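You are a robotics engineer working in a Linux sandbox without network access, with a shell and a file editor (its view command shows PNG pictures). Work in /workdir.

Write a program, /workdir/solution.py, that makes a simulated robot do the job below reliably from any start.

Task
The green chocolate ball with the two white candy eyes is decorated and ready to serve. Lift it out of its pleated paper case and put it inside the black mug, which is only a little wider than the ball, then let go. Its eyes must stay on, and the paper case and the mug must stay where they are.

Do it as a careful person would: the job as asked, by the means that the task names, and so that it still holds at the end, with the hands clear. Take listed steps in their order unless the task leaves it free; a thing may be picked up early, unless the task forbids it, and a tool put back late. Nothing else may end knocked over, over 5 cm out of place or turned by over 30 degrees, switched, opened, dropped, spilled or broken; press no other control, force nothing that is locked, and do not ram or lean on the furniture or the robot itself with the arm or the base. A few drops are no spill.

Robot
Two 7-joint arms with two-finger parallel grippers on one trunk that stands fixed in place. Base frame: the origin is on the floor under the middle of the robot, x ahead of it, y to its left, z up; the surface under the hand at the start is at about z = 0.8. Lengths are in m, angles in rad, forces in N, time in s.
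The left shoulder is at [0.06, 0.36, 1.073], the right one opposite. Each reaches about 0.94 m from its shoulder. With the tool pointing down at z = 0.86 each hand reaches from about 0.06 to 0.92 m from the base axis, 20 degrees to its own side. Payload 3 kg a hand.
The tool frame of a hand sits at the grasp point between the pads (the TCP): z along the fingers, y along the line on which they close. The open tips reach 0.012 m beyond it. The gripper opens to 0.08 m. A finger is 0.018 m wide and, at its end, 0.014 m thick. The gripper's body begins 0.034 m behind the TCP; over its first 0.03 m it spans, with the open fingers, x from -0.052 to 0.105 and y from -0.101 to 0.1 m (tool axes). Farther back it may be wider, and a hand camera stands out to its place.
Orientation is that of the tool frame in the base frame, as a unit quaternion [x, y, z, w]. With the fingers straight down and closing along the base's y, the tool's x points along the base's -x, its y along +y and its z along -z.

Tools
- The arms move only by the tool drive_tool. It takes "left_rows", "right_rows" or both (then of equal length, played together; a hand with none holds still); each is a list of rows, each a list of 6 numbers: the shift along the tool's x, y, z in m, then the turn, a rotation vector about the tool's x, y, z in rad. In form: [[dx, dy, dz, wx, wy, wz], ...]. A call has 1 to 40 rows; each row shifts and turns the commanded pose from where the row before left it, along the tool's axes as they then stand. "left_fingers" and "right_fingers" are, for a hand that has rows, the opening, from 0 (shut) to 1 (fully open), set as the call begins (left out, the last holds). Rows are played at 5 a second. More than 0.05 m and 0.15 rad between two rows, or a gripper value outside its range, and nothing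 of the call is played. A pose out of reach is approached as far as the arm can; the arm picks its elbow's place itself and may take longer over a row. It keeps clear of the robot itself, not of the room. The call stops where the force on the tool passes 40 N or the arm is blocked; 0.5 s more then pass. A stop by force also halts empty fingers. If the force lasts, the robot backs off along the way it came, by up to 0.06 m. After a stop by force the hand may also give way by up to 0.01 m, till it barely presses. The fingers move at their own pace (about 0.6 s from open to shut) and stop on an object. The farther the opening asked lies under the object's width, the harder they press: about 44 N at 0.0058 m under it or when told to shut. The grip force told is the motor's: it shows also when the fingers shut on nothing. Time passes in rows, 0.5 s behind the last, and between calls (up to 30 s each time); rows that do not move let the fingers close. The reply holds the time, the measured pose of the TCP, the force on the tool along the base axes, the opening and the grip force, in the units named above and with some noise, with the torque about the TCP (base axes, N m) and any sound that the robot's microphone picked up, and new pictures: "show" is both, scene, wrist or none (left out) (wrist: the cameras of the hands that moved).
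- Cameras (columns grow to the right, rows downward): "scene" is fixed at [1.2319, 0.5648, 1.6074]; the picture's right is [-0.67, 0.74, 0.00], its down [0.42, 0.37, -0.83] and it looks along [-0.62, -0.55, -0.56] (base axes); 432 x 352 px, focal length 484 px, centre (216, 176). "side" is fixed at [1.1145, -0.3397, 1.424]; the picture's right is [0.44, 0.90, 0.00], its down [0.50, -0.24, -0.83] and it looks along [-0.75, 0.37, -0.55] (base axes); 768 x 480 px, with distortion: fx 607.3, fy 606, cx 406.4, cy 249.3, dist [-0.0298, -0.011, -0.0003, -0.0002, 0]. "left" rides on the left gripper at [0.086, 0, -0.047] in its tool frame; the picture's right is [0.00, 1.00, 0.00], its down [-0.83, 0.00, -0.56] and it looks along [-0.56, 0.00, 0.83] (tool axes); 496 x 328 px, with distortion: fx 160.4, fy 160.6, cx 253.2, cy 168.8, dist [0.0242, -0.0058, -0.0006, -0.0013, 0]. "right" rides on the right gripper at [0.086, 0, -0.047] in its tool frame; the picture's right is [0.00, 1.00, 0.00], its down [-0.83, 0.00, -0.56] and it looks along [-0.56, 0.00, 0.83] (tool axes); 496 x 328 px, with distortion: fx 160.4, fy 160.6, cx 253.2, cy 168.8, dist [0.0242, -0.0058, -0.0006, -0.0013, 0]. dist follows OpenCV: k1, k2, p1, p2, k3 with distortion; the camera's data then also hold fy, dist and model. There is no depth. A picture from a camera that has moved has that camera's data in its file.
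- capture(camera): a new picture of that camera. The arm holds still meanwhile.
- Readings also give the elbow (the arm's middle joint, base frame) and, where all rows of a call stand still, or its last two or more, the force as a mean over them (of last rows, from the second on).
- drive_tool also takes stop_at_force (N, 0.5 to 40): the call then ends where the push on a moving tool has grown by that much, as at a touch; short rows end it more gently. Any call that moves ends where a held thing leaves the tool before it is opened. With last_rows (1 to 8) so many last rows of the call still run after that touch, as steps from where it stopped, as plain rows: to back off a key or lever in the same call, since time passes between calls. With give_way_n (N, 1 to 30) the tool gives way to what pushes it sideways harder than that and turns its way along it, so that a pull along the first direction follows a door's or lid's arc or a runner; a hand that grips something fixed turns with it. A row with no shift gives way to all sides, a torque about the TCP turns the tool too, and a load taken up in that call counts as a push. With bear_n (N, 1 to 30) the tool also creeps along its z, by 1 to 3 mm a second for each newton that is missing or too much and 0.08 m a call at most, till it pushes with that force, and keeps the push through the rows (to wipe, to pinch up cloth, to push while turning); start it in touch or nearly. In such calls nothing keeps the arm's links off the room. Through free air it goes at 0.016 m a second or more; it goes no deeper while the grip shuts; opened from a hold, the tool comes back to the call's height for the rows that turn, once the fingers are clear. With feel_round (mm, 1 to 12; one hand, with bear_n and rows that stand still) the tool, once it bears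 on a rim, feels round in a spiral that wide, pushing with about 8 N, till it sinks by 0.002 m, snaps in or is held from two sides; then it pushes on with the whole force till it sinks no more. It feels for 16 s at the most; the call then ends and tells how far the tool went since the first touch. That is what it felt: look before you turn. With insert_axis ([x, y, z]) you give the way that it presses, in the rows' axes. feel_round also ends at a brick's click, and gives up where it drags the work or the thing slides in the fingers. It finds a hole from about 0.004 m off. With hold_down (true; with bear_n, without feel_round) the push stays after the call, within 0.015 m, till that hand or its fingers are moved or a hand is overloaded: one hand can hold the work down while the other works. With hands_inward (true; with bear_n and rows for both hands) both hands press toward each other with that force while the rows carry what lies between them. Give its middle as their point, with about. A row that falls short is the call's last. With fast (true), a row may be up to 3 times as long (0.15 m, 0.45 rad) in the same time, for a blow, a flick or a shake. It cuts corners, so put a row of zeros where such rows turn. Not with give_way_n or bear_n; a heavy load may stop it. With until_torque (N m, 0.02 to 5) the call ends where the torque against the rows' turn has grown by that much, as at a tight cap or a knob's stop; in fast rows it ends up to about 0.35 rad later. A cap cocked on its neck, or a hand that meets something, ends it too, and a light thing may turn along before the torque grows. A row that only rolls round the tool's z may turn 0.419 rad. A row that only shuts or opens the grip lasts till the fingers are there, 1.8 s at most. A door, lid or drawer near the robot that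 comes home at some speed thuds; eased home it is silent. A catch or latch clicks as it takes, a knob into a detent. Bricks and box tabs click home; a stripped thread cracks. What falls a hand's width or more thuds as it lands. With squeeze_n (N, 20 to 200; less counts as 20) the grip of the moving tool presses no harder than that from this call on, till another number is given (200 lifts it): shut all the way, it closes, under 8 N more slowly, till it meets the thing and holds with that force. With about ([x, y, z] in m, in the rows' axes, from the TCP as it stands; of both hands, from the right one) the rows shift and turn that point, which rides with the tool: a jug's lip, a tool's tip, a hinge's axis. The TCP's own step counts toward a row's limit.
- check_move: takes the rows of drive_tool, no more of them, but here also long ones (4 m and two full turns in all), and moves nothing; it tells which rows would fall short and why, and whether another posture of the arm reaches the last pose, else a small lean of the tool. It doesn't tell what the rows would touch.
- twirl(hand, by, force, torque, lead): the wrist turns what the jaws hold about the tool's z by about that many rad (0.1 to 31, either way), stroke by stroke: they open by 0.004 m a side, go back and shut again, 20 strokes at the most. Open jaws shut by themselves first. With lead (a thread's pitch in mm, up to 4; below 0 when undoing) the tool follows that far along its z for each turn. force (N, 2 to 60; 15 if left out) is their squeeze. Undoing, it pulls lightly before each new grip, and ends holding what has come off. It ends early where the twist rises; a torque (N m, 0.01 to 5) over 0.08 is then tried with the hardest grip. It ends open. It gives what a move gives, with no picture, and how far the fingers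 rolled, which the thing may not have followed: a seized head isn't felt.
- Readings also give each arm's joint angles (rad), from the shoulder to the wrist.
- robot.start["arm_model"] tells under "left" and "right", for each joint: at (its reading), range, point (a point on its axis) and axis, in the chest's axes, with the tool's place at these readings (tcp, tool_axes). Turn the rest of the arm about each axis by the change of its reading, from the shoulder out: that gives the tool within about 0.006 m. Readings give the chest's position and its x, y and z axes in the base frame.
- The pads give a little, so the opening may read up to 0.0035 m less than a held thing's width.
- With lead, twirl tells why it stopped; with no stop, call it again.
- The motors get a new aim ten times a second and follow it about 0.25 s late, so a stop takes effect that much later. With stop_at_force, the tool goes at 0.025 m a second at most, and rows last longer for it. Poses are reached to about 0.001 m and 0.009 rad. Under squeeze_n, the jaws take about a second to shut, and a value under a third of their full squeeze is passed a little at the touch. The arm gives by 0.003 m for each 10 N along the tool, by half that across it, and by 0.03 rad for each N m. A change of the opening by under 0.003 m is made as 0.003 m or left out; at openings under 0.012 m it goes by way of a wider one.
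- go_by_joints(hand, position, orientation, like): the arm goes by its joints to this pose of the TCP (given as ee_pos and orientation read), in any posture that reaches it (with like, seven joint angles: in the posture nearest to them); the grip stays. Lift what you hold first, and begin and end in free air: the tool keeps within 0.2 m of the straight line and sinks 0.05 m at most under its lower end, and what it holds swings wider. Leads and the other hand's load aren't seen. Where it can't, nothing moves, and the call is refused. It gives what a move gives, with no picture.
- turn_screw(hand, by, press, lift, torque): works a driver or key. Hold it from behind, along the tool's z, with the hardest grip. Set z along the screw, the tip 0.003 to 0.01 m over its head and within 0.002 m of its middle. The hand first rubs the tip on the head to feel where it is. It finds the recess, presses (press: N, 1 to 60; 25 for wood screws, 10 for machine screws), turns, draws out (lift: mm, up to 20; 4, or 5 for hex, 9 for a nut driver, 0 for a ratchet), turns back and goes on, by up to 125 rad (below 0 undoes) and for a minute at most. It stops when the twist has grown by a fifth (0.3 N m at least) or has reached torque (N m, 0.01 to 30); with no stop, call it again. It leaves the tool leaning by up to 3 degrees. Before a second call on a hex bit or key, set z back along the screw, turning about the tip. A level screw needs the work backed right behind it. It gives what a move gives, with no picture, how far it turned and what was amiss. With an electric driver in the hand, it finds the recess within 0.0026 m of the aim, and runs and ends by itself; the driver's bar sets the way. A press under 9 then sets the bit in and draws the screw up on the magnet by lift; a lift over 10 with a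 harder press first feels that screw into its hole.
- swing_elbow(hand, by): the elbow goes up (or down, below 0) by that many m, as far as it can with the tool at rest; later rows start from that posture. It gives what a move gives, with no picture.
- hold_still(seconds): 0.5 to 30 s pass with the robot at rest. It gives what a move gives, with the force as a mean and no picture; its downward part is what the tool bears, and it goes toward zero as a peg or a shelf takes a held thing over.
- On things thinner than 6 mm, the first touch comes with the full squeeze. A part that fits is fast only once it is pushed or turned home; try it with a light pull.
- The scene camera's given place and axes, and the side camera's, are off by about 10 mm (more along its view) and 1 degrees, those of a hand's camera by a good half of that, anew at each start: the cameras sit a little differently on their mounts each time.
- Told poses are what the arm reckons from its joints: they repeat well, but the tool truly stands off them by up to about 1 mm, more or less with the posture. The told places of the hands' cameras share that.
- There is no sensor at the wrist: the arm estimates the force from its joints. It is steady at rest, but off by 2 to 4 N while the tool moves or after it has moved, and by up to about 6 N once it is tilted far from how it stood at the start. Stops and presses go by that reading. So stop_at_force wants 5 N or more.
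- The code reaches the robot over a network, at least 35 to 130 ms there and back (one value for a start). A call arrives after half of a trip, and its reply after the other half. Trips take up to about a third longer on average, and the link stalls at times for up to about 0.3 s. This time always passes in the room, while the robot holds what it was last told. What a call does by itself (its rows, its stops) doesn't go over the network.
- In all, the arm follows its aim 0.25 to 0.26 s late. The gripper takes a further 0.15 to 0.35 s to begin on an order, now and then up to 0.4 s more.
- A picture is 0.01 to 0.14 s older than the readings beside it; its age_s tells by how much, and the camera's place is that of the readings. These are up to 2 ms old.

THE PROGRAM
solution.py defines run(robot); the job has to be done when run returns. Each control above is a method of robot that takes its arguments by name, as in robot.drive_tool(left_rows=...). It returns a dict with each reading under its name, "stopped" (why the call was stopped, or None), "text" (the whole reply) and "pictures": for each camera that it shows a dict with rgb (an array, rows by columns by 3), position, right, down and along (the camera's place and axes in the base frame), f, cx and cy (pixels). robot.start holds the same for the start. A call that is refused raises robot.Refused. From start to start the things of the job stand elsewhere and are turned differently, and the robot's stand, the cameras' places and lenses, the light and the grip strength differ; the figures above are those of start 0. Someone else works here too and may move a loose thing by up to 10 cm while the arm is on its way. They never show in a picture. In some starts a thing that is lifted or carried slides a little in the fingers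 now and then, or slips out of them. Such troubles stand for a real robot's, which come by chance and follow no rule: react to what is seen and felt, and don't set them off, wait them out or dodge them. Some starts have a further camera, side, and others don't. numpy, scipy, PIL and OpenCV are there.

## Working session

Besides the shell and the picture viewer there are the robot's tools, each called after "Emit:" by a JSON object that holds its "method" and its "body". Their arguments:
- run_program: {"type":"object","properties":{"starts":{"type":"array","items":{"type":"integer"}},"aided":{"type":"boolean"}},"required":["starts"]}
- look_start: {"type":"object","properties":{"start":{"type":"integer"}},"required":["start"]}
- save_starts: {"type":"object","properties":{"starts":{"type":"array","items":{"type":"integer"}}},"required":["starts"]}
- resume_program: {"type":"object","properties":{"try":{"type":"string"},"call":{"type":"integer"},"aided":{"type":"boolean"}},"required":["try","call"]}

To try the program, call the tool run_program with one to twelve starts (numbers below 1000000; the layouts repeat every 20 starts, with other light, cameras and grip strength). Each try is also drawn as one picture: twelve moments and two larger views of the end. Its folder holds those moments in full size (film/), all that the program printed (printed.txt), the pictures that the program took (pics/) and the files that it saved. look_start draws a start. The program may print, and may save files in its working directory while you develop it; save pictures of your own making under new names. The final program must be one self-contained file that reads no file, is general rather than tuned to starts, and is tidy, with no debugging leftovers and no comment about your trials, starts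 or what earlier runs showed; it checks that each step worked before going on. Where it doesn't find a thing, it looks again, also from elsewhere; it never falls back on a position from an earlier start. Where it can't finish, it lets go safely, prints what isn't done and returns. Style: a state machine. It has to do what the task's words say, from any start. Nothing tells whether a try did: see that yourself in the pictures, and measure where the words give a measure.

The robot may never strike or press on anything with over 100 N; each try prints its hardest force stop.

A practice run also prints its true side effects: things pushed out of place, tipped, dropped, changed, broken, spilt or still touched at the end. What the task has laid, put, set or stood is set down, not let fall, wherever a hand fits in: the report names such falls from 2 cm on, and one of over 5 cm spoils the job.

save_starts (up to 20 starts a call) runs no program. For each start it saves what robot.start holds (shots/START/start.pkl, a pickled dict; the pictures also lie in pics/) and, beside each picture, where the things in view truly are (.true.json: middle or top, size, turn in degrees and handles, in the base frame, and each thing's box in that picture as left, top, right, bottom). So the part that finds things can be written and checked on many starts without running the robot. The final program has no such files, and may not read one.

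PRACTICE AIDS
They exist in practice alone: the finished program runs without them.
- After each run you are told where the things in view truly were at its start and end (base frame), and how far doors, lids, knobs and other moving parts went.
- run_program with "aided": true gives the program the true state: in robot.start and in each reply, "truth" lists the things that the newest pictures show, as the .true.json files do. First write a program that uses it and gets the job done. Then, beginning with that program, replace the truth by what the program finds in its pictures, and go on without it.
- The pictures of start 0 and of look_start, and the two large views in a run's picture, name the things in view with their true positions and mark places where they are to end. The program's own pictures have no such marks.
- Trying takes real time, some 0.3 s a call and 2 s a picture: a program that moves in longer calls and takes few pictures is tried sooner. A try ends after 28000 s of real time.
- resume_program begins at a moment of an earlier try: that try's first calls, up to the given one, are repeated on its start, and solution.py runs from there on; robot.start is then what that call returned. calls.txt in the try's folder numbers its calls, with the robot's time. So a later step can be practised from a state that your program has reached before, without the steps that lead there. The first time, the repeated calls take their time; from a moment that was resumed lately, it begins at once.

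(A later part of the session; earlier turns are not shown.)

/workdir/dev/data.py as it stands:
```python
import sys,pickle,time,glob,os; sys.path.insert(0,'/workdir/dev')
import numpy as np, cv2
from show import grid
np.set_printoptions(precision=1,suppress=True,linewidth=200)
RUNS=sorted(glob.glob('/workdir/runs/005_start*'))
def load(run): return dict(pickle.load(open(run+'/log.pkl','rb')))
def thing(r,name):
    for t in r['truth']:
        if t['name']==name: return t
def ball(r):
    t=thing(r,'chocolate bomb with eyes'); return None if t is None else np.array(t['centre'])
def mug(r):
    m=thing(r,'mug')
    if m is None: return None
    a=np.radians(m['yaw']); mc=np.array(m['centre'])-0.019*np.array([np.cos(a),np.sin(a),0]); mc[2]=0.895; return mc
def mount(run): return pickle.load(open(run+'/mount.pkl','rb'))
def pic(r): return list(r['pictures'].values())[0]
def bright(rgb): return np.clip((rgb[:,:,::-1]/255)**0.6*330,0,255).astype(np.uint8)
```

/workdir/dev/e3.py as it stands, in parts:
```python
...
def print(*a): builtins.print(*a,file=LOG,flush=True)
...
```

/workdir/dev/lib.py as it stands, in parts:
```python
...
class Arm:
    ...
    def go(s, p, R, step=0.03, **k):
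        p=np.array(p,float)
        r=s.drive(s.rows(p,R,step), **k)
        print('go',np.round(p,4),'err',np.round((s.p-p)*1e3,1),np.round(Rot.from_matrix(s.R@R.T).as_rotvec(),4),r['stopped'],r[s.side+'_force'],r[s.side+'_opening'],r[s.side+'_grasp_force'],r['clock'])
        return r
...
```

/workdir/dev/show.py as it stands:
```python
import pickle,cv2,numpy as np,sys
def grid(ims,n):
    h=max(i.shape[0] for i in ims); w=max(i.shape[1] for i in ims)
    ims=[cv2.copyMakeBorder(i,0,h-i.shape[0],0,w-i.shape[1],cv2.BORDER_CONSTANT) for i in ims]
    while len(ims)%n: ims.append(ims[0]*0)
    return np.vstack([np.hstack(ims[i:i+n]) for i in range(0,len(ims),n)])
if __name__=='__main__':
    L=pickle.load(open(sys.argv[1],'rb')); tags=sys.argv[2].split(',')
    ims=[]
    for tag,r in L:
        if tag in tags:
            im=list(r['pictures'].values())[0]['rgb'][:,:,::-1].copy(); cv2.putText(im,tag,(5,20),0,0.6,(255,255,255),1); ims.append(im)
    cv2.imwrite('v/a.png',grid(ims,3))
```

View /workdir/v/a.png

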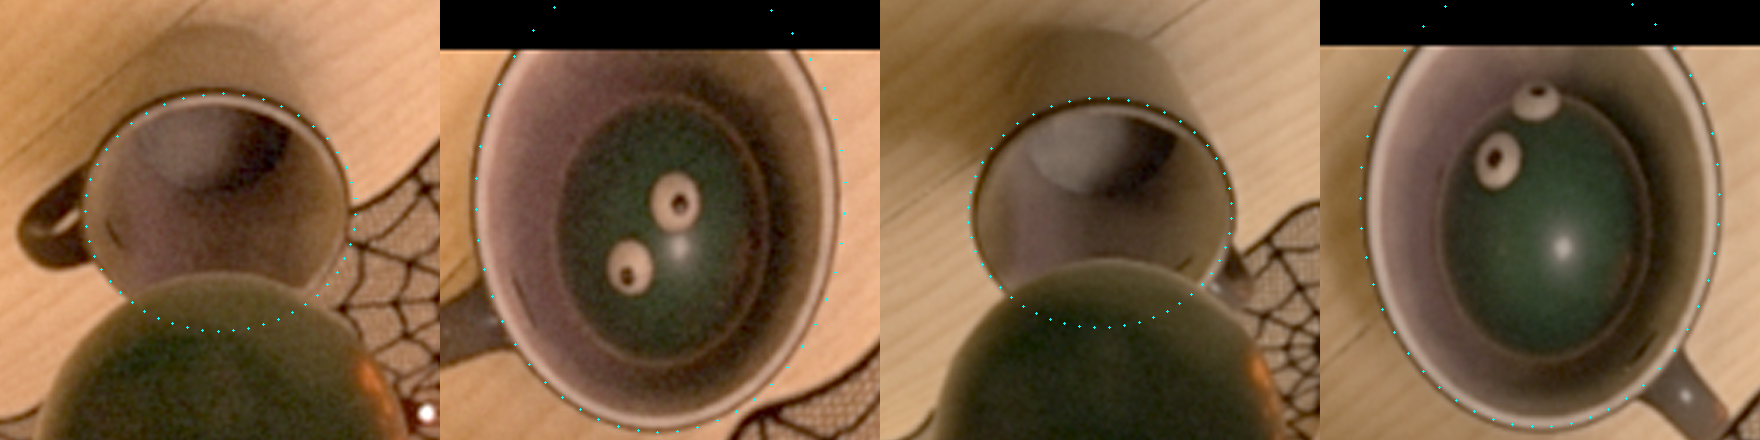

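```bash
cd /workdir; mkdir -p src; cat > src/1_head.py <<'E'
"""Lift the chocolate ball with the candy eyes out of its paper case and put it into the mug.

The hand camera is calibrated on the table top from a few views. The same views give the
ball, its eyes, the mug and a map of what stands around. A state machine then grips the
ball at its equator, lowers it into the mug's mouth as far as the fingers allow and lets go.
"""
from enum import Enum, auto

import cv2
import numpy as np
from scipy.ndimage import maximum_filter
from scipy.optimize import least_squares
from scipy.spatial.transform import Rotation

# The things of the job (m).
TABLE_GUESS = 0.8
BALL_RADIUS = 0.032
BALL_OUTLINE = 0.0311     # the glossy edge makes the ball look a little smaller
EYE_RADIUS = 0.005
CASE_HEIGHT = 0.029
MUG_RADIUS = 0.039
MUG_HEIGHT = 0.095
MUG_FLOOR = 0.007
MUG_LIP = 0.0379          # where the pale lip meets the black glaze
TALLEST = 0.21            # nothing on the table is taken to be higher

# The robot (m, rad, N).
SHOULDER = np.array([0.06, 0.36, 1.073])
ARM_LENGTH = 0.705        # shoulder to wrist, short of full stretch
WRIST = np.array([0.088, 0.207])   # wrist joint beside and behind the TCP
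CAMERA = np.array([0.086, 0.0, -0.047])
CAMERA_TILT = 0.598
TIP = 0.012
PAD_HALF_WIDTH = 0.009
SQUEEZE = 20
TOUCH = 6

UP = np.array([0.0, 0.0, 1.0])
FLAT = np.eye(3)[:2]
ANGLES = np.linspace(0, 2 * np.pi, 96, endpoint=False)
CIRCLE = np.column_stack([np.cos(ANGLES), np.sin(ANGLES), np.zeros_like(ANGLES)])


def unit(vector):
    return vector / np.linalg.norm(vector, axis=-1, keepdims=True)


def apart(a, b):
    """Horizontal distance between two points."""
    return float(np.hypot(a[0] - b[0], a[1] - b[1]))


def at_height(point, z):
    return np.array([point[0], point[1], z])


def blur(image, sigma):
    return cv2.GaussianBlur(image, (0, 0), sigma)


def lattice(*ranges):
    return np.stack(np.meshgrid(*ranges), -1).reshape(-1, len(ranges))


def level_grid(middle, half, cell, z):
    steps = np.arange(-half, half + cell / 2, cell)
    x, y = np.meshgrid(middle[0] + steps, middle[1] + steps)
    return np.stack([x, y, np.full_like(x, z)], -1)


def sphere_directions(count):
    height = np.linspace(-1, 1, count)
    turn = np.arange(count) * np.pi * (3 - np.sqrt(5))
    width = np.sqrt(1 - height ** 2)
    return np.column_stack([width * np.cos(turn), width * np.sin(turn), height])


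def climb(score, start, axes, steps):
    """Coarse-to-fine search along `axes` for the point with the best score."""
    offsets = lattice(*[np.arange(-4, 5)] * len(axes)) @ np.asarray(axes)
    best = np.array(start, float)
    for step in steps:
        trials = best + step * offsets
        scores = score(trials)
        best = trials[np.argmax(scores)]
    return best, float(scores.max())


def peaks(scores, grid, floor, spacing, count):
    """The grid points at the highest local maxima of a score map."""
    found = (scores == maximum_filter(scores, spacing)) & (scores > floor)
    return grid[found][np.argsort(-scores[found])[:count]]


# ---------------------------------------------------------------- pictures

class View:
    """A picture with its camera model. `mount` corrects the told pose, in camera axes."""

    def __init__(self, picture, mount):
        self.focal = np.array([picture["f"], picture.get("fy", picture["f"])])
        self.centre = np.array([picture["cx"], picture["cy"]])
        self.dist = np.array(picture.get("dist", np.zeros(5)), float)
        told = np.column_stack([picture[key] for key in ("right", "down", "along")])
        self.told_axes = Rotation.from_matrix(told).as_matrix()
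        self.told_place = np.array(picture["position"], float)
        self.set_mount(mount)

        # Brightness and colour are taken relative to the lit part of the table.
        rgb = blur(picture["rgb"].astype(np.float32), 0.7)
        red, green, total = rgb[..., 0], rgb[..., 1], rgb.sum(2)
        lit = red > np.median(red)
        usual_green = np.median(green[lit] / red[lit]) * red
        self.light = total / np.median(total[lit])
        self.shade = np.log(self.light + 0.05)
        self.tint = (green - usual_green) / (green + usual_green + 12)
        self.green = self.tint * np.clip(3 - 3 * self.light, 0, 1)

    def set_mount(self, mount):
        self.place = self.told_place + self.told_axes @ mount[:3]
        self.axes = self.told_axes @ Rotation.from_rotvec(mount[3:]).as_matrix()

    def distort(self, xy):
        k1, k2, p1, p2, k3 = self.dist
        x, y = xy[..., 0], xy[..., 1]
        r2 = np.minimum(x * x + y * y, 4.5)
        gain = 1 + r2 * (k1 + r2 * (k2 + r2 * k3))
        return np.stack([x * gain + 2 * p1 * x * y + p2 * (r2 + 2 * x * x),
                         y * gain + p1 * (r2 + 2 * y * y) + 2 * p2 * x * y], -1)

    def project(self, points):
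        local = (np.asarray(points) - self.place) @ self.axes
        xy = local[..., :2] / np.maximum(local[..., 2:], 1e-6)
        return self.distort(np.clip(xy, -4, 4)) * self.focal + self.centre

    def shows(self, pixels):
        height, width = self.light.shape
        return np.all((pixels >= 1) & (pixels <= (width - 2, height - 2)), -1)

    def pixel_size(self, points):
        depth = (np.mean(np.atleast_2d(points), 0) - self.place) @ self.axes[:, 2]
        return max(depth, 0.02) / self.focal[0]

    def outline(self, centres, radius):
        """Pixels on the outlines of spheres: sphere by angle by 2."""
        offset = np.atleast_2d(centres) - self.place
        along = unit(offset)
        right = unit(np.cross(self.axes[:, 1], along))
        down = np.cross(along, right)
        sine = np.minimum(radius / np.linalg.norm(offset, axis=1), 0.95)[:, None, None]
        across = right[:, None] * CIRCLE[:, :1] + down[:, None] * CIRCLE[:, 1:2]
        return self.project(self.place + along[:, None] * np.sqrt(1 - sine ** 2) + across * sine)

    def past_fingers(self, points):
        """Whether the points are in the picture and not behind one of the open fingers."""
        local = (np.asarray(points) - self.place) @ self.axes
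        side, low = (local[..., i] / np.maximum(local[..., 2], 1e-6) for i in (0, 1))
        behind = (low > 0.25) & (np.abs(side) > 0.27) & (np.abs(side) < 0.45 + 1.1 * low)
        return self.shows(self.project(points)) & ~behind


def sample(image, pixels):
    places = pixels.reshape(-1, pixels.shape[-2], 2).astype(np.float32)
    values = cv2.remap(image, places, None, cv2.INTER_LINEAR, borderMode=cv2.BORDER_REPLICATE)
    return values.reshape(pixels.shape[:-1])


E
cat > src/2_calib.py <<'E'
# ---------------------------------------------------------------- calibration

def table_texture(view, grid):
    """The table's pattern as seen from straight above, and where it can be trusted."""
    flat = sample(view.shade, view.project(grid))
    steep = unit(grid - view.place)[..., 2] < -0.5
    return blur(flat, 0.6) - blur(flat, 5), view.past_fingers(grid) & steep


def match_patch(source, target, u, v, half, search):
    """The shift in cells at which the patch of `source` at (u, v) is found in `target`."""
    reach = half + search
    score = cv2.matchTemplate(target[v - reach:v + reach + 1, u - reach:u + reach + 1],
                              source[v - half:v + half + 1, u - half:u + half + 1],
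                              cv2.TM_CCOEFF_NORMED)
    _, best, _, (i, j) = cv2.minMaxLoc(score)
    if best < 0.75 or not (0 < i < 2 * search and 0 < j < 2 * search):
        return None
    fine = [0.5 * (before - after) / min(before - 2 * at + after, -1e-9)
            for before, at, after in (score[j, i - 1:i + 2], score[j - 1:j + 2, i])]
    return np.array([i - search + fine[0], j - search + fine[1], 0.0])


def match_table(views, middle, search, cell=0.0015, half=13):
    """For pairs of views, the rays (in camera axes) toward the same spots of the table."""
    grid = level_grid(middle, 0.3, cell, middle[2])
    textures, usable = [], []
    for view in views:
        texture, valid = table_texture(view, grid)
        textures.append(texture)
        usable.append(cv2.erode(valid.astype(np.uint8), np.ones((2 * half + 9,) * 2)))
    inner = np.zeros_like(usable[0])
    inner[half + search:-half - search, half + search:-half - search] = 1
    pairs = []
    for a in range(len(views) - 1):
        corners = cv2.goodFeaturesToTrack(textures[a], 150, 0.03, 10,
                                          mask=usable[a] * inner, blockSize=11)
        corners = [] if corners is None else corners[:, 0].astype(int)
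        for b in range(a + 1, len(views)):
            spots = []
            for u, v in corners:
                if usable[b][v, u]:
                    shift = match_patch(textures[a], textures[b], u, v, half, search)
                    if shift is not None:
                        spots.append((grid[v, u], grid[v, u] + cell * shift))
            if len(spots) >= 8:
                spots = np.array(spots)
                pairs.append([(i, (spots[:, k] - views[i].place) @ views[i].axes)
                              for k, i in enumerate((a, b))])
    return pairs


def calibrate(views, middle):
    """The camera's mount error and the table's height that make the views agree, or None.

    Each view also gets a small error of its own, for the arm's reckoning.
    """
    spread = np.r_[[0.007] * 3, [0.012] * 3, 0.002, np.tile([0.0004] * 3 + [0.0008] * 3, len(views))]
    unknown = np.zeros(len(spread))

    def apply(values):
        for view, own in zip(views, values[7:].reshape(-1, 6)):
            view.set_mount(values[:6] + own)
        return TABLE_GUESS + values[6]

    def spots(index, rays, z):
        view = views[index]
        rays = rays @ view.axes.T
        return view.place[:2] + rays[:, :2] * (z - view.place[2]) / rays[:, 2:]

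    def gaps(values):
        z = apply(values)
        return np.concatenate([spots(*first, z) - spots(*second, z) for first, second in pairs])

    def residuals(values):
        return np.r_[(gaps(values) * weight).ravel(), values / spread]

    for search, tolerance in ((22, 0.002), (5, 0.0005), (4, 0.0004)):
        pairs = match_table(views, at_height(middle, apply(unknown)), search)
        if len(pairs) < len(views):
            return None
        for _ in range(3):
            miss = np.linalg.norm(gaps(unknown), axis=1, keepdims=True)
            weight = 1000 / (1 + (miss / max(tolerance, np.median(miss))) ** 2)
            unknown = least_squares(residuals, unknown, x_scale=spread, max_nfev=4).x
    if np.median(np.linalg.norm(gaps(unknown), axis=1)) > 0.001:
        return None
    return unknown[:6], TABLE_GUESS + unknown[6]


E
cat > src/3_find.py <<'E'
# ---------------------------------------------------------------- the ball

def ball_colour(view, centres):
    """How well green fills the outline of a ball at each centre and ends there (at most 1)."""
    def share(pixels):
        return (np.clip(10 * sample(view.green, pixels) - 0.2, 0, 1) * view.shows(pixels)).mean(1)

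    inside = [view.outline(centres, k * BALL_RADIUS)[:, ::4] for k in (0.3, 0.6, 0.8)]
    around = view.outline(centres, 1.25 * BALL_RADIUS)[:, ::2]
    return share(np.concatenate(inside, 1)) - 0.7 * share(around)


def ball_edge(view, centres, colour_weight):
    """How much of the outline of a ball at each centre lies on an edge (at most 1)."""
    band = max(1.1 * view.pixel_size(centres), 0.0007)
    inner, outer = (view.outline(centres, BALL_OUTLINE + k * band) for k in (-1, 1))
    step = sample(view.shade, outer) - sample(view.shade, inner)
    fade = sample(view.green, inner) - sample(view.green, outer)
    edge = np.tanh(3 * np.maximum(step, -0.5 * step) + colour_weight * fade)
    return (edge * view.shows(outer)).mean(1)


def mean_over(views, score):
    return lambda centres: np.mean([score(view, centres) for view in views], 0)


def green_balls(view, table):
    """Places on the table where the view shows something green and round, best first."""
    grid = level_grid(view.place, 0.9, 0.005, table + BALL_RADIUS)
    pixels = view.project(grid)
    green = np.clip(10 * sample(view.green, pixels) - 0.2, 0, 1) * view.shows(pixels)
    found = [climb(lambda c: ball_colour(view, c), start, FLAT, (0.005, 0.0015))
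             for start in peaks(blur(green.astype(np.float32), 3), grid, 0.25, 9, 16)]
    places = []
    for place, score in sorted(found, key=lambda item: -item[1]):
        if score > 0.25 and all(apart(place, other) > 0.03 for other in places):
            places.append(place)
    return places


def fit_ball(views, guess, axes):
    """The ball's centre near `guess`, moved along `axes`, and how green it is in each view."""
    centre, _ = climb(mean_over(views, ball_colour), guess, axes, (0.005, 0.0015))
    edge = mean_over(views, lambda view, centres: ball_edge(view, centres, 12))
    centre, _ = climb(edge, centre, axes, (0.0009, 0.0003))
    return centre, [float(ball_colour(view, centre)[0]) for view in views]


def fit_held_ball(view, guess, closing_axis):
    """The centre of the ball between the fingers, and the share of its outline that is seen."""
    def edge(centres):
        return ball_edge(view, centres, 0)

    ray = unit(guess - view.place)
    down = np.cross(ray, closing_axis)
    centre, _ = climb(edge, guess, [down, 2 * ray], (0.002, 0.001))
    return climb(edge, centre, [down, 2.5 * ray, closing_axis], (0.0005, 0.0002))


def find_eyes(views, centre, facing=0.3, agree=2):
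    """Directions from the ball's centre to the pale spots that the views agree on."""
    directions = sphere_directions(3000)
    points = centre + (BALL_RADIUS + 0.003) * directions
    paleness = np.full((len(views), len(points)), np.nan)
    for row, view in zip(paleness, views):
        seen = (np.sum(unit(view.place - points) * directions, 1) > facing) & view.past_fingers(points)
        if seen.sum() > 50:
            shade = sample(view.shade, view.project(points[seen]))
            row[seen] = np.clip(shade - np.percentile(shade, 35), 0, 1.2)
    count = np.isfinite(paleness).sum(0)
    ordered = np.sort(np.nan_to_num(paleness, nan=9.0), 0)
    typical = ordered[(np.maximum(count, 1) - 1) // 2, np.arange(len(points))]
    directions, typical = directions[count >= agree], typical[count >= agree]
    nearness = directions @ directions.T
    spot = nearness > np.cos(EYE_RADIUS / BALL_RADIUS)
    ring = (nearness > np.cos(2.2 * EYE_RADIUS / BALL_RADIUS)) & ~spot
    contrast = (spot @ typical / np.maximum(spot.sum(1), 12)
                - 0.7 * ring @ typical / np.maximum(ring.sum(1), 1))
    eyes = []
    while len(eyes) < 2 and contrast.size and contrast.max() > EYE_MIN:
        best = np.argmax(contrast)
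        eyes.append(directions[best]); DBG.append(round(float(contrast[best]),2))
        contrast[nearness[best] > np.cos(2 * EYE_RADIUS / BALL_RADIUS)] = 0
    return eyes
EYE_MIN=0.05; DBG=[]

# ---------------------------------------------------------------- the mug

def lip_match(view, centres, hidden=None):
    """How well a pale lip in a dark line runs round each centre (at most 1)."""
    band = max(0.9 * view.pixel_size(centres), 0.0007)
    rings = [view.project(centres[:, None] + (MUG_LIP + k * band) * CIRCLE) for k in (-3, -1, 1, 3)]
    inside, lip, glaze, outside = (sample(view.shade, ring) for ring in rings)
    match = (2 * np.tanh(4 * (lip - glaze)) + np.tanh(4 * (lip - inside))
             + np.tanh(4 * (outside - glaze))) / 4
    seen = view.shows(rings[3])
    if hidden is not None:
        seen &= sample(hidden, rings[1]) < 0.5
    return (match * seen).sum(1) / np.maximum(seen.sum(1), len(CIRCLE) / 2)


def find_mug(view, table, hidden=None, near=None):
    """The middle of the mug's mouth and the strength of the match, or None."""
    cell = 0.0015
    grid = level_grid(view.place if near is None else near, 0.6 if near is None else 0.2,
                      cell, table + MUG_HEIGHT)
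    pixels = view.project(grid)
    seen = view.shows(pixels)
    if hidden is not None:
        seen &= sample(hidden, pixels) < 0.5
    shade = sample(view.shade, pixels)
    ridges = (np.tanh(8 * (shade - blur(shade, 2))) * seen).astype(np.float32)
    radius = np.linalg.norm(level_grid((0, 0), 0.045, cell, 0.0), axis=-1)
    lip, glaze = (np.exp(-((radius - MUG_LIP - k * cell) / cell) ** 2) for k in (-1, 1))
    response = cv2.filter2D(ridges, -1, lip / lip.sum() - glaze / glaze.sum())
    best = None
    for start in peaks(response, grid, 0.05, 9, 12):
        centre, score = climb(lambda c: lip_match(view, c, hidden), start, FLAT, (0.0007, 0.0002))
        mouth = view.project(centre + np.concatenate([k * MUG_RADIUS * CIRCLE for k in (0.4, 0.7)]))
        dark = np.median(sample(view.light, mouth)) < 0.8
        DBG.append((round(score,2),centre,np.median(sample(view.light, mouth))))
        if dark and score > MUG_MIN and (best is None or score > best[1]):
            best = centre, score
    return best
MUG_MIN=0.05

# ---------------------------------------------------------------- what stands around

class HeightMap:
    """An upper bound on the height of things around a point, by carving away free space.

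    Space is free where a camera looks through it at a spot that has the table's colour
    and shows the same pattern from another side.
    """

    CELL = 0.008
    HALF = 0.28

    def __init__(self, views, middle, table):
        self.table = table
        self.corner = np.array(middle[:2]) - self.HALF
        cell, half = 0.003, 0.75
        bare = self.bare_table(views, level_grid(middle, half, cell, table))
        columns = level_grid(middle, self.HALF, self.CELL, table)
        self.heights = np.zeros(columns.shape[:2])
        solid = np.ones(self.heights.shape, bool)
        for height in np.arange(0.005, TALLEST, 0.01):
            for view, mask in zip(views, bare):
                rays = columns + height * UP - view.place
                if rays[0, 0, 2] < -0.02:
                    spots = view.place[:2] + rays[..., :2] * (table - view.place[2]) / rays[..., 2:]
                    solid &= sample(mask, (spots - middle[:2] + half) / cell) < 0.5
            self.heights[solid] = height + 0.005

    @staticmethod
    def bare_table(views, grid):
        """For each view, where on the grid it sees the table itself."""
        patterns, plausible = [], []
        for view in views:
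            pixels = view.project(grid)
            shade = sample(view.shade, pixels)
            patterns.append(blur(shade, 1) - blur(shade, 4))
            plausible.append(view.past_fingers(grid) & (blur(shade, 2.5) > -1.5)
                             & (np.abs(blur(sample(view.tint, pixels), 1.5)) < 0.05))
        energy = [blur(pattern ** 2, 3) for pattern in patterns]
        masks = []
        for a, pattern in enumerate(patterns):
            agreed = np.zeros(pattern.shape, bool)
            for b, other in enumerate(patterns):
                if b != a:
                    difference = blur((pattern - other) ** 2, 3)
                    agreed |= plausible[b] & (difference < 0.3 * (energy[a] + energy[b]) + 0.0004)
            mask = cv2.morphologyEx((agreed & plausible[a]).astype(np.uint8), cv2.MORPH_OPEN, np.ones((5, 5)))
            mask[[0, -1]] = mask[:, [0, -1]] = 0
            masks.append(mask.astype(np.float32))
        return masks

    def top(self, points):
        """The height of what stands under each point; outside the map, the table's."""
        cells = np.round((points[..., :2] - self.corner) / self.CELL).astype(int)
        inside = np.all((cells >= 0) & (cells < len(self.heights)), -1)
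        cells = np.clip(cells, 0, len(self.heights) - 1)
        return self.table + self.heights[cells[..., 1], cells[..., 0]] * inside


E
cat src/1_head.py src/2_calib.py src/3_find.py > dev/sol.py
cat > dev/t8.py <<'E'
from data import *
import sol; from sol import *
ims=[]
for run in RUNS:
    L=load(run); m=mount(run); b=ball(L['b6']); t=mug(L['over'])
    V={k:View(pic(r),m) for k,r in L.items() if 'left' in r['pictures']}
    v0=View(pic(L['c0']),np.zeros(6))
    t0=time.time(); C=green_balls(v0,0.8); t1=time.time()
    five=[V[k] for k in('c0','c1','c2','c3','c4')]
    print(run[-2:],'cands',[(np.round((c-b)[:2]*1e3).astype(int).tolist(),round(float(ball_colour(v0,c)[0]),2)) for c in C])
    for c in C[:2]:
        f,sc=fit_ball(five[1:],c,np.eye(3)); sol.DBG.clear(); e=find_eyes(five,f); print('    fit',(f-b)*1e3,np.array(sc)*100,sol.DBG,np.array(e).ravel()*34)
    o=[]
    for k in['c0','over','up2']:
        sol.DBG.clear(); r=find_mug(V[k],0.8); 
        good=[d for d in sol.DBG if apart(d[1],t)<0.006]; bad=[d[0] for d in sol.DBG if apart(d[1],t)>0.02]
        o.append(f"{k} {max([d[0] for d in good],default=0)} L{good[0][2] if good else 0:.2f} vs {max(bad,default=0)} {(r[0]-t)[:2]*1e3 if r else None}")
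    print('    mug',*o)
    t2=time.time(); H=HeightMap(five+[V['b15']],b,0.8); t3=time.time()
    ims.append(cv2.resize(cv2.applyColorMap((H.heights/0.21*255).astype(np.uint8),cv2.COLORMAP_JET),(284,284),interpolation=0))
print(t1-t0,t3-t2)
cv2.imwrite('v/a.png',grid(ims,6))
E
python3 dev/t8.py
```

```text
21 cands [([-123, 656], 0.77), ([3, 0], 0.74), ([65, -57], 0.66)]
    fit [-154.   686.6   29.5] [20.  0.  0.  0.] [] []
    fit [ 1.6 -0.4  1. ] [80.1 60.9 54.  69.1] [0.72, 0.72] [-0.3 -9.3 32.7 -8.3  8.3 31.9]
    mug c0 0.19 L0.24 vs 0.38 [-287.5  -11.9] over 0.5 L0.24 vs 0.14 [1.3 1.1] up2 0 L0.00 vs 0.16 [271.7  58.5]
22 cands [([-116, 664], 0.77), ([6, 3], 0.69), ([62, -56], 0.66)]
    fit [-111.6  686.2  -17.6] [43.6  0.   0.   0. ] [] []
    fit [0.4 0.7 1.1] [76.7 60.  60.2 74.8] [0.68, 0.67] [-8.2  6.3 32.4 -0.3 -9.3 32.7]
    mug c0 0 L0.00 vs 0.31 [254.2   6.2] over 0.32 L0.29 vs 0.18 [-0.8  1.8] up2 0.37 L0.24 vs 0.18 [-1.6  1.5]
23 cands [([-3, -5], 0.73), ([55, -60], 0.71), ([-120, 646], 0.64)]
    fit [-0.6  0.7  1.4] [77.8 57.7 51.4 69.9] [0.67, 0.66] [-8.2  6.3 32.4 -0.3 -9.3 32.7]
    fit [ 53.6 -57.   -7.3] [72.2 47.4 59.6 81.7] [0.43, 0.37] [-30.8 -13.4   5.3   2.3  33.5   5.4]
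    mug c0 0.33 L0.37 vs 0.41 [-152.3  -29.6] over 0.56 L0.24 vs 0.19 [1.2 0.1] up2 0.71 L0.49 vs 0.17 [ 1.4 -0.4]
24 cands [([9, -5], 0.75), ([-109, 658], 0.72), ([70, -62], 0.6)]
    fit [ 1.  -0.8  0.8] [79.9 57.5 49.9 67.4] [0.67, 0.64] [-0.3 -9.3 32.7 -8.2  6.3 32.4]
    fit [-87.6 679.2 -17.3] [18.7  0.   0.   0. ] [] []
    mug c0 0.19 L0.29 vs 0.32 [-319.5  161.3] over 0.43 L0.25 vs 0.14 [-0.9 -0.5] up2 0.23 L0.18 vs 0.18 [-0.3 -5.4]
25 cands [([-127, 635], 0.65), ([50, -57], 0.65), ([-4, -1], 0.63)]
    fit [-112.7  656.2  -20.8] [53.4  0.   0.   0. ] [] []
    fit [ 54.2 -59.3  -9.3] [67.4 47.6 54.6 81.7] [0.44, 0.43] [-31.7 -10.7   6.  -16.5 -29.4   4.4]
    mug c0 0.31 L0.38 vs 0.36 [-125.1   -9.9] over 0.37 L0.23 vs 0.18 [-0.2  1.3] up2 0.63 L0.17 vs 0.18 [ 0.3 -0.1]
27 cands [([211, -526], 0.92), ([21, 4], 0.81), ([73, -57], 0.76), ([-94, 675], 0.6), ([117, 642], 0.26)]
    fit [ 202.3 -544.4   -5.1] [ 0.  59.2  4.8  0. ] [] []
    fit [1.1 0.4 1.6] [82.7 63.6 52.8 72.3] [0.75, 0.72] [-8.2  6.3 32.4 -0.3 -9.3 32.7]
    mug c0 0.4 L0.44 vs 0.4 [-176.1  229.1] over 0.5 L0.40 vs 0.22 [-0.1 -0.9] up2 0.69 L0.51 vs 0.2 [-0.4 -0.7]
28 cands [([184, -515], 0.87), ([-116, 637], 0.81), ([57, -62], 0.7), ([-1, -5], 0.5)]
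    fit [ 197.9 -536.2   -3.9] [ 0. 47. 11.  0.] [0.08, 0.08] [-12.5  29.5  11.4 -23.9  18.7  15.3]
    fit [-118.2  667.3   -1.9] [53.6  0.   0.   0. ] [] []
    mug c0 0.33 L0.32 vs 0.27 [ 0.5 -1.6] over 0.28 L0.37 vs 0.15 [ 0.2 -0.3] up2 0.45 L0.18 vs 0.14 [ 0.5 -1.4]
30 cands [([56, -57], 0.71), ([3, 1], 0.71), ([-112, 638], 0.63)]
    fit [ 54.2 -57.7 -10.5] [71.4 55.5 62.3 83.4] [0.35, 0.35] [-31.7 -10.7   6.   -9.3  32.2   5.6]
    fit [ 0.1 -0.7 -1.6] [74.7 59.7 55.9 70.3] [0.66, 0.63] [-8.2  6.3 32.4 -0.3 -9.3 32.7]
    mug c0 0.19 L0.27 vs 0.32 [-280.8   -6.8] over 0.37 L0.21 vs 0.15 [-1.8 -1.1] up2 0.64 L0.10 vs 0.14 [-1.  -0.7]
31 cands [([5, -7], 0.73), ([63, -63], 0.66), ([-109, 653], 0.56)]
    fit [ 0.3 -1.1  0.2] [77.  59.3 55.3 69.7] [0.7, 0.69] [-8.3  8.3 31.9 -0.3 -9.3 32.7]
    fit [ 53.2 -57.1  -6.3] [65.4 48.4 59.7 83.9] [0.44, 0.42] [-30.8 -13.4   5.3 -33.6  -2.    5.1]
    mug c0 0.22 L0.32 vs 0.35 [-225.   215.6] over 0.49 L0.31 vs 0.15 [1.8 0.4] up2 0.67 L0.14 vs 0.17 [ 0.3 -1. ]
32 cands [([-122, 648], 0.76), ([-13, -5], 0.66), ([45, -61], 0.62)]
    fit [-115.3  668.7  -20.3] [61.8  0.   0.   0. ] [] []
    fit [ 0.7 -1.1 -0.1] [80.2 59.2 53.8 70.8] [0.69, 0.68] [-0.3 -9.3 32.7 -8.3  8.3 31.9]
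    mug c0 0 L0.00 vs 0.33 [294.4 227.4] over 0.41 L0.36 vs 0.15 [-1.   0.9] up2 0 L0.00 vs 0.18 [-3.  -6.4]
33 cands [([-132, 641], 0.77), ([-4, -4], 0.74), ([56, -62], 0.7), ([76, 606], 0.26)]
    fit [-105.7  662.6  -13.8] [40.3  0.   0.   0. ] [] []
    fit [ 0.6 -0.6  0.2] [78.7 62.9 59.3 75.8] [0.68, 0.67] [-0.3 -9.3 32.7 -8.2  6.3 32.4]
    mug c0 0.13 L0.24 vs 0.3 [-308.   -25.9] over 0.25 L0.22 vs 0.16 [1.8 0.7] up2 0.68 L0.12 vs 0.19 [1.3 0.6]
34 cands [([180, -496], 0.84), ([-118, 663], 0.77), ([57, -54], 0.68), ([2, 5], 0.63)]
    fit [ 187.5 -521.4    2. ] [ 0.  53.2  7.6  0. ] [] []
    fit [-98.7 653.3   7.3] [7.6 0.  0.  0. ] [] []
    mug c0 0.21 L0.37 vs 0.39 [-229.   232.8] over 0.41 L0.32 vs 0.16 [0.4 1.7] up2 0.71 L0.15 vs 0.17 [1.  1.2]
0.03759622573852539 0.2783377170562744
```

View /workdir/v/a.png

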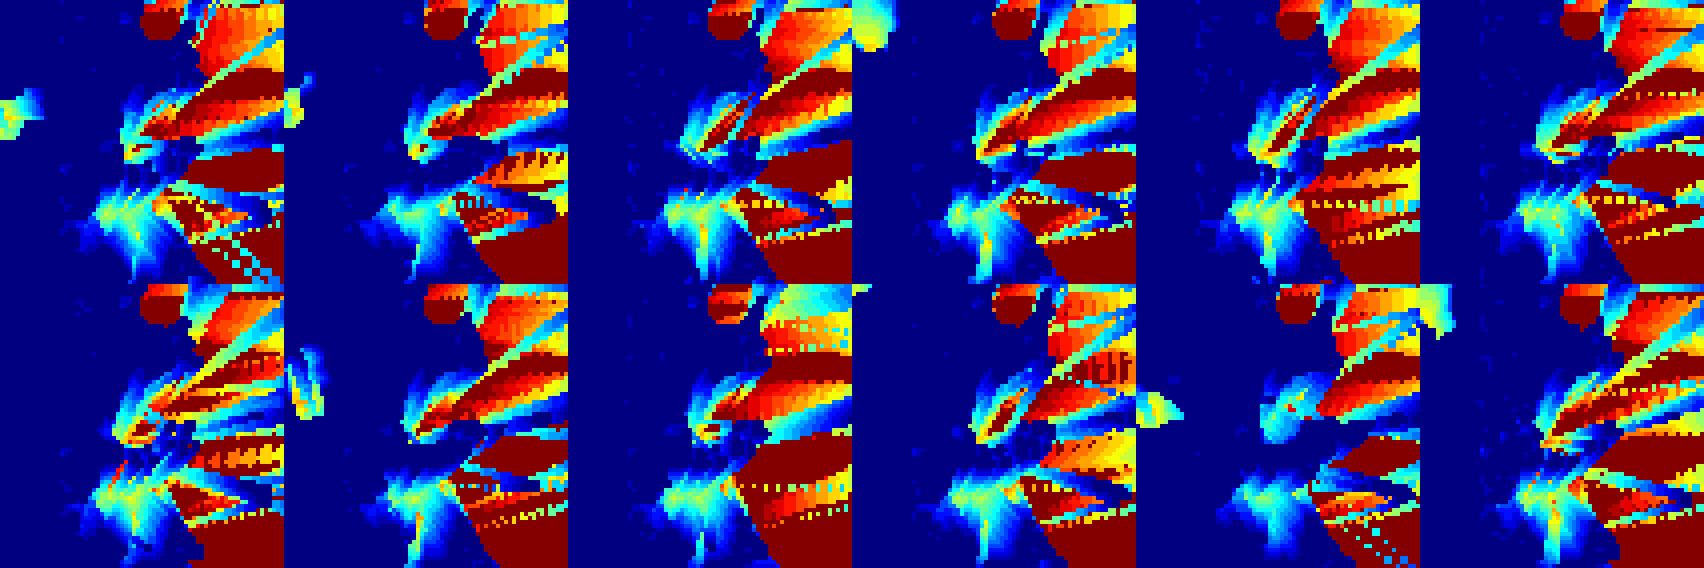

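```bash
cd /workdir; ls; ls src dev; cat src/1_head.py
```

```text
dev
mont.py
pics
runs
shots
solution.py
src
start0
tab.py
v
dev:
data.py
det.py
e1.py
e2.py
e3.py
lib.py
show.py
sol.py
t1.py
t2.py
t3.py
t4.py
t5.py
t6.py
t7.py
t8.py
vis.py

src:
1_head.py
2_calib.py
3_find.py
"""Lift the chocolate ball with the candy eyes out of its paper case and put it into the mug.

The hand camera is calibrated on the table top from a few views. The same views give the
ball, its eyes, the mug and a map of what stands around. A state machine then grips the
ball at its equator, lowers it into the mug's mouth as far as the fingers allow and lets go.
"""
from enum import Enum, auto

import cv2
import numpy as np
from scipy.ndimage import maximum_filter
from scipy.optimize import least_squares
from scipy.spatial.transform import Rotation

# The things of the job (m).
TABLE_GUESS = 0.8
BALL_RADIUS = 0.032
BALL_OUTLINE = 0.0311     # the glossy edge makes the ball look a little smaller
EYE_RADIUS = 0.005
CASE_HEIGHT = 0.029
MUG_RADIUS = 0.039
MUG_HEIGHT = 0.095
MUG_FLOOR = 0.007
MUG_LIP = 0.0379          # where the pale lip meets the black glaze
TALLEST = 0.21            # nothing on the table is taken to be higher

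# The robot (m, rad, N).
SHOULDER = np.array([0.06, 0.36, 1.073])
ARM_LENGTH = 0.705        # shoulder to wrist, short of full stretch
WRIST = np.array([0.088, 0.207])   # wrist joint beside and behind the TCP
CAMERA = np.array([0.086, 0.0, -0.047])
CAMERA_TILT = 0.598
TIP = 0.012
PAD_HALF_WIDTH = 0.009
SQUEEZE = 20
TOUCH = 6

UP = np.array([0.0, 0.0, 1.0])
FLAT = np.eye(3)[:2]
ANGLES = np.linspace(0, 2 * np.pi, 96, endpoint=False)
CIRCLE = np.column_stack([np.cos(ANGLES), np.sin(ANGLES), np.zeros_like(ANGLES)])


def unit(vector):
    return vector / np.linalg.norm(vector, axis=-1, keepdims=True)


def apart(a, b):
    """Horizontal distance between two points."""
    return float(np.hypot(a[0] - b[0], a[1] - b[1]))


def at_height(point, z):
    return np.array([point[0], point[1], z])


def blur(image, sigma):
    return cv2.GaussianBlur(image, (0, 0), sigma)


def lattice(*ranges):
    return np.stack(np.meshgrid(*ranges), -1).reshape(-1, len(ranges))


def level_grid(middle, half, cell, z):
    steps = np.arange(-half, half + cell / 2, cell)
    x, y = np.meshgrid(middle[0] + steps, middle[1] + steps)
    return np.stack([x, y, np.full_like(x, z)], -1)


def sphere_directions(count):
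    height = np.linspace(-1, 1, count)
    turn = np.arange(count) * np.pi * (3 - np.sqrt(5))
    width = np.sqrt(1 - height ** 2)
    return np.column_stack([width * np.cos(turn), width * np.sin(turn), height])


def climb(score, start, axes, steps):
    """Coarse-to-fine search along `axes` for the point with the best score."""
    offsets = lattice(*[np.arange(-4, 5)] * len(axes)) @ np.asarray(axes)
    best = np.array(start, float)
    for step in steps:
        trials = best + step * offsets
        scores = score(trials)
        best = trials[np.argmax(scores)]
    return best, float(scores.max())


def peaks(scores, grid, floor, spacing, count):
    """The grid points at the highest local maxima of a score map."""
    found = (scores == maximum_filter(scores, spacing)) & (scores > floor)
    return grid[found][np.argsort(-scores[found])[:count]]


# ---------------------------------------------------------------- pictures

class View:
    """A picture with its camera model. `mount` corrects the told pose, in camera axes."""

    def __init__(self, picture, mount):
        self.focal = np.array([picture["f"], picture.get("fy", picture["f"])])
        self.centre = np.array([picture["cx"], picture["cy"]])
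        self.dist = np.array(picture.get("dist", np.zeros(5)), float)
        told = np.column_stack([picture[key] for key in ("right", "down", "along")])
        self.told_axes = Rotation.from_matrix(told).as_matrix()
        self.told_place = np.array(picture["position"], float)
        self.set_mount(mount)

        # Brightness and colour are taken relative to the lit part of the table.
        rgb = blur(picture["rgb"].astype(np.float32), 0.7)
        red, green, total = rgb[..., 0], rgb[..., 1], rgb.sum(2)
        lit = red > np.median(red)
        usual_green = np.median(green[lit] / red[lit]) * red
        self.light = total / np.median(total[lit])
        self.shade = np.log(self.light + 0.05)
        self.tint = (green - usual_green) / (green + usual_green + 12)
        self.green = self.tint * np.clip(3 - 3 * self.light, 0, 1)

    def set_mount(self, mount):
        self.place = self.told_place + self.told_axes @ mount[:3]
        self.axes = self.told_axes @ Rotation.from_rotvec(mount[3:]).as_matrix()

    def distort(self, xy):
        k1, k2, p1, p2, k3 = self.dist
        x, y = xy[..., 0], xy[..., 1]
        r2 = np.minimum(x * x + y * y, 4.5)
        gain = 1 + r2 * (k1 + r2 * (k2 + r2 * k3))
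        return np.stack([x * gain + 2 * p1 * x * y + p2 * (r2 + 2 * x * x),
                         y * gain + p1 * (r2 + 2 * y * y) + 2 * p2 * x * y], -1)

    def project(self, points):
        local = (np.asarray(points) - self.place) @ self.axes
        xy = local[..., :2] / np.maximum(local[..., 2:], 1e-6)
        return self.distort(np.clip(xy, -4, 4)) * self.focal + self.centre

    def shows(self, pixels):
        height, width = self.light.shape
        return np.all((pixels >= 1) & (pixels <= (width - 2, height - 2)), -1)

    def pixel_size(self, points):
        depth = (np.mean(np.atleast_2d(points), 0) - self.place) @ self.axes[:, 2]
        return max(depth, 0.02) / self.focal[0]

    def outline(self, centres, radius):
        """Pixels on the outlines of spheres: sphere by angle by 2."""
        offset = np.atleast_2d(centres) - self.place
        along = unit(offset)
        right = unit(np.cross(self.axes[:, 1], along))
        down = np.cross(along, right)
        sine = np.minimum(radius / np.linalg.norm(offset, axis=1), 0.95)[:, None, None]
        across = right[:, None] * CIRCLE[:, :1] + down[:, None] * CIRCLE[:, 1:2]
        return self.project(self.place + along[:, None] * np.sqrt(1 - sine ** 2) + across * sine)

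    def past_fingers(self, points):
        """Whether the points are in the picture and not behind one of the open fingers."""
        local = (np.asarray(points) - self.place) @ self.axes
        side, low = (local[..., i] / np.maximum(local[..., 2], 1e-6) for i in (0, 1))
        behind = (low > 0.25) & (np.abs(side) > 0.27) & (np.abs(side) < 0.45 + 1.1 * low)
        return self.shows(self.project(points)) & ~behind


def sample(image, pixels):
    places = pixels.reshape(-1, pixels.shape[-2], 2).astype(np.float32)
    values = cv2.remap(image, places, None, cv2.INTER_LINEAR, borderMode=cv2.BORDER_REPLICATE)
    return values.reshape(pixels.shape[:-1])
```

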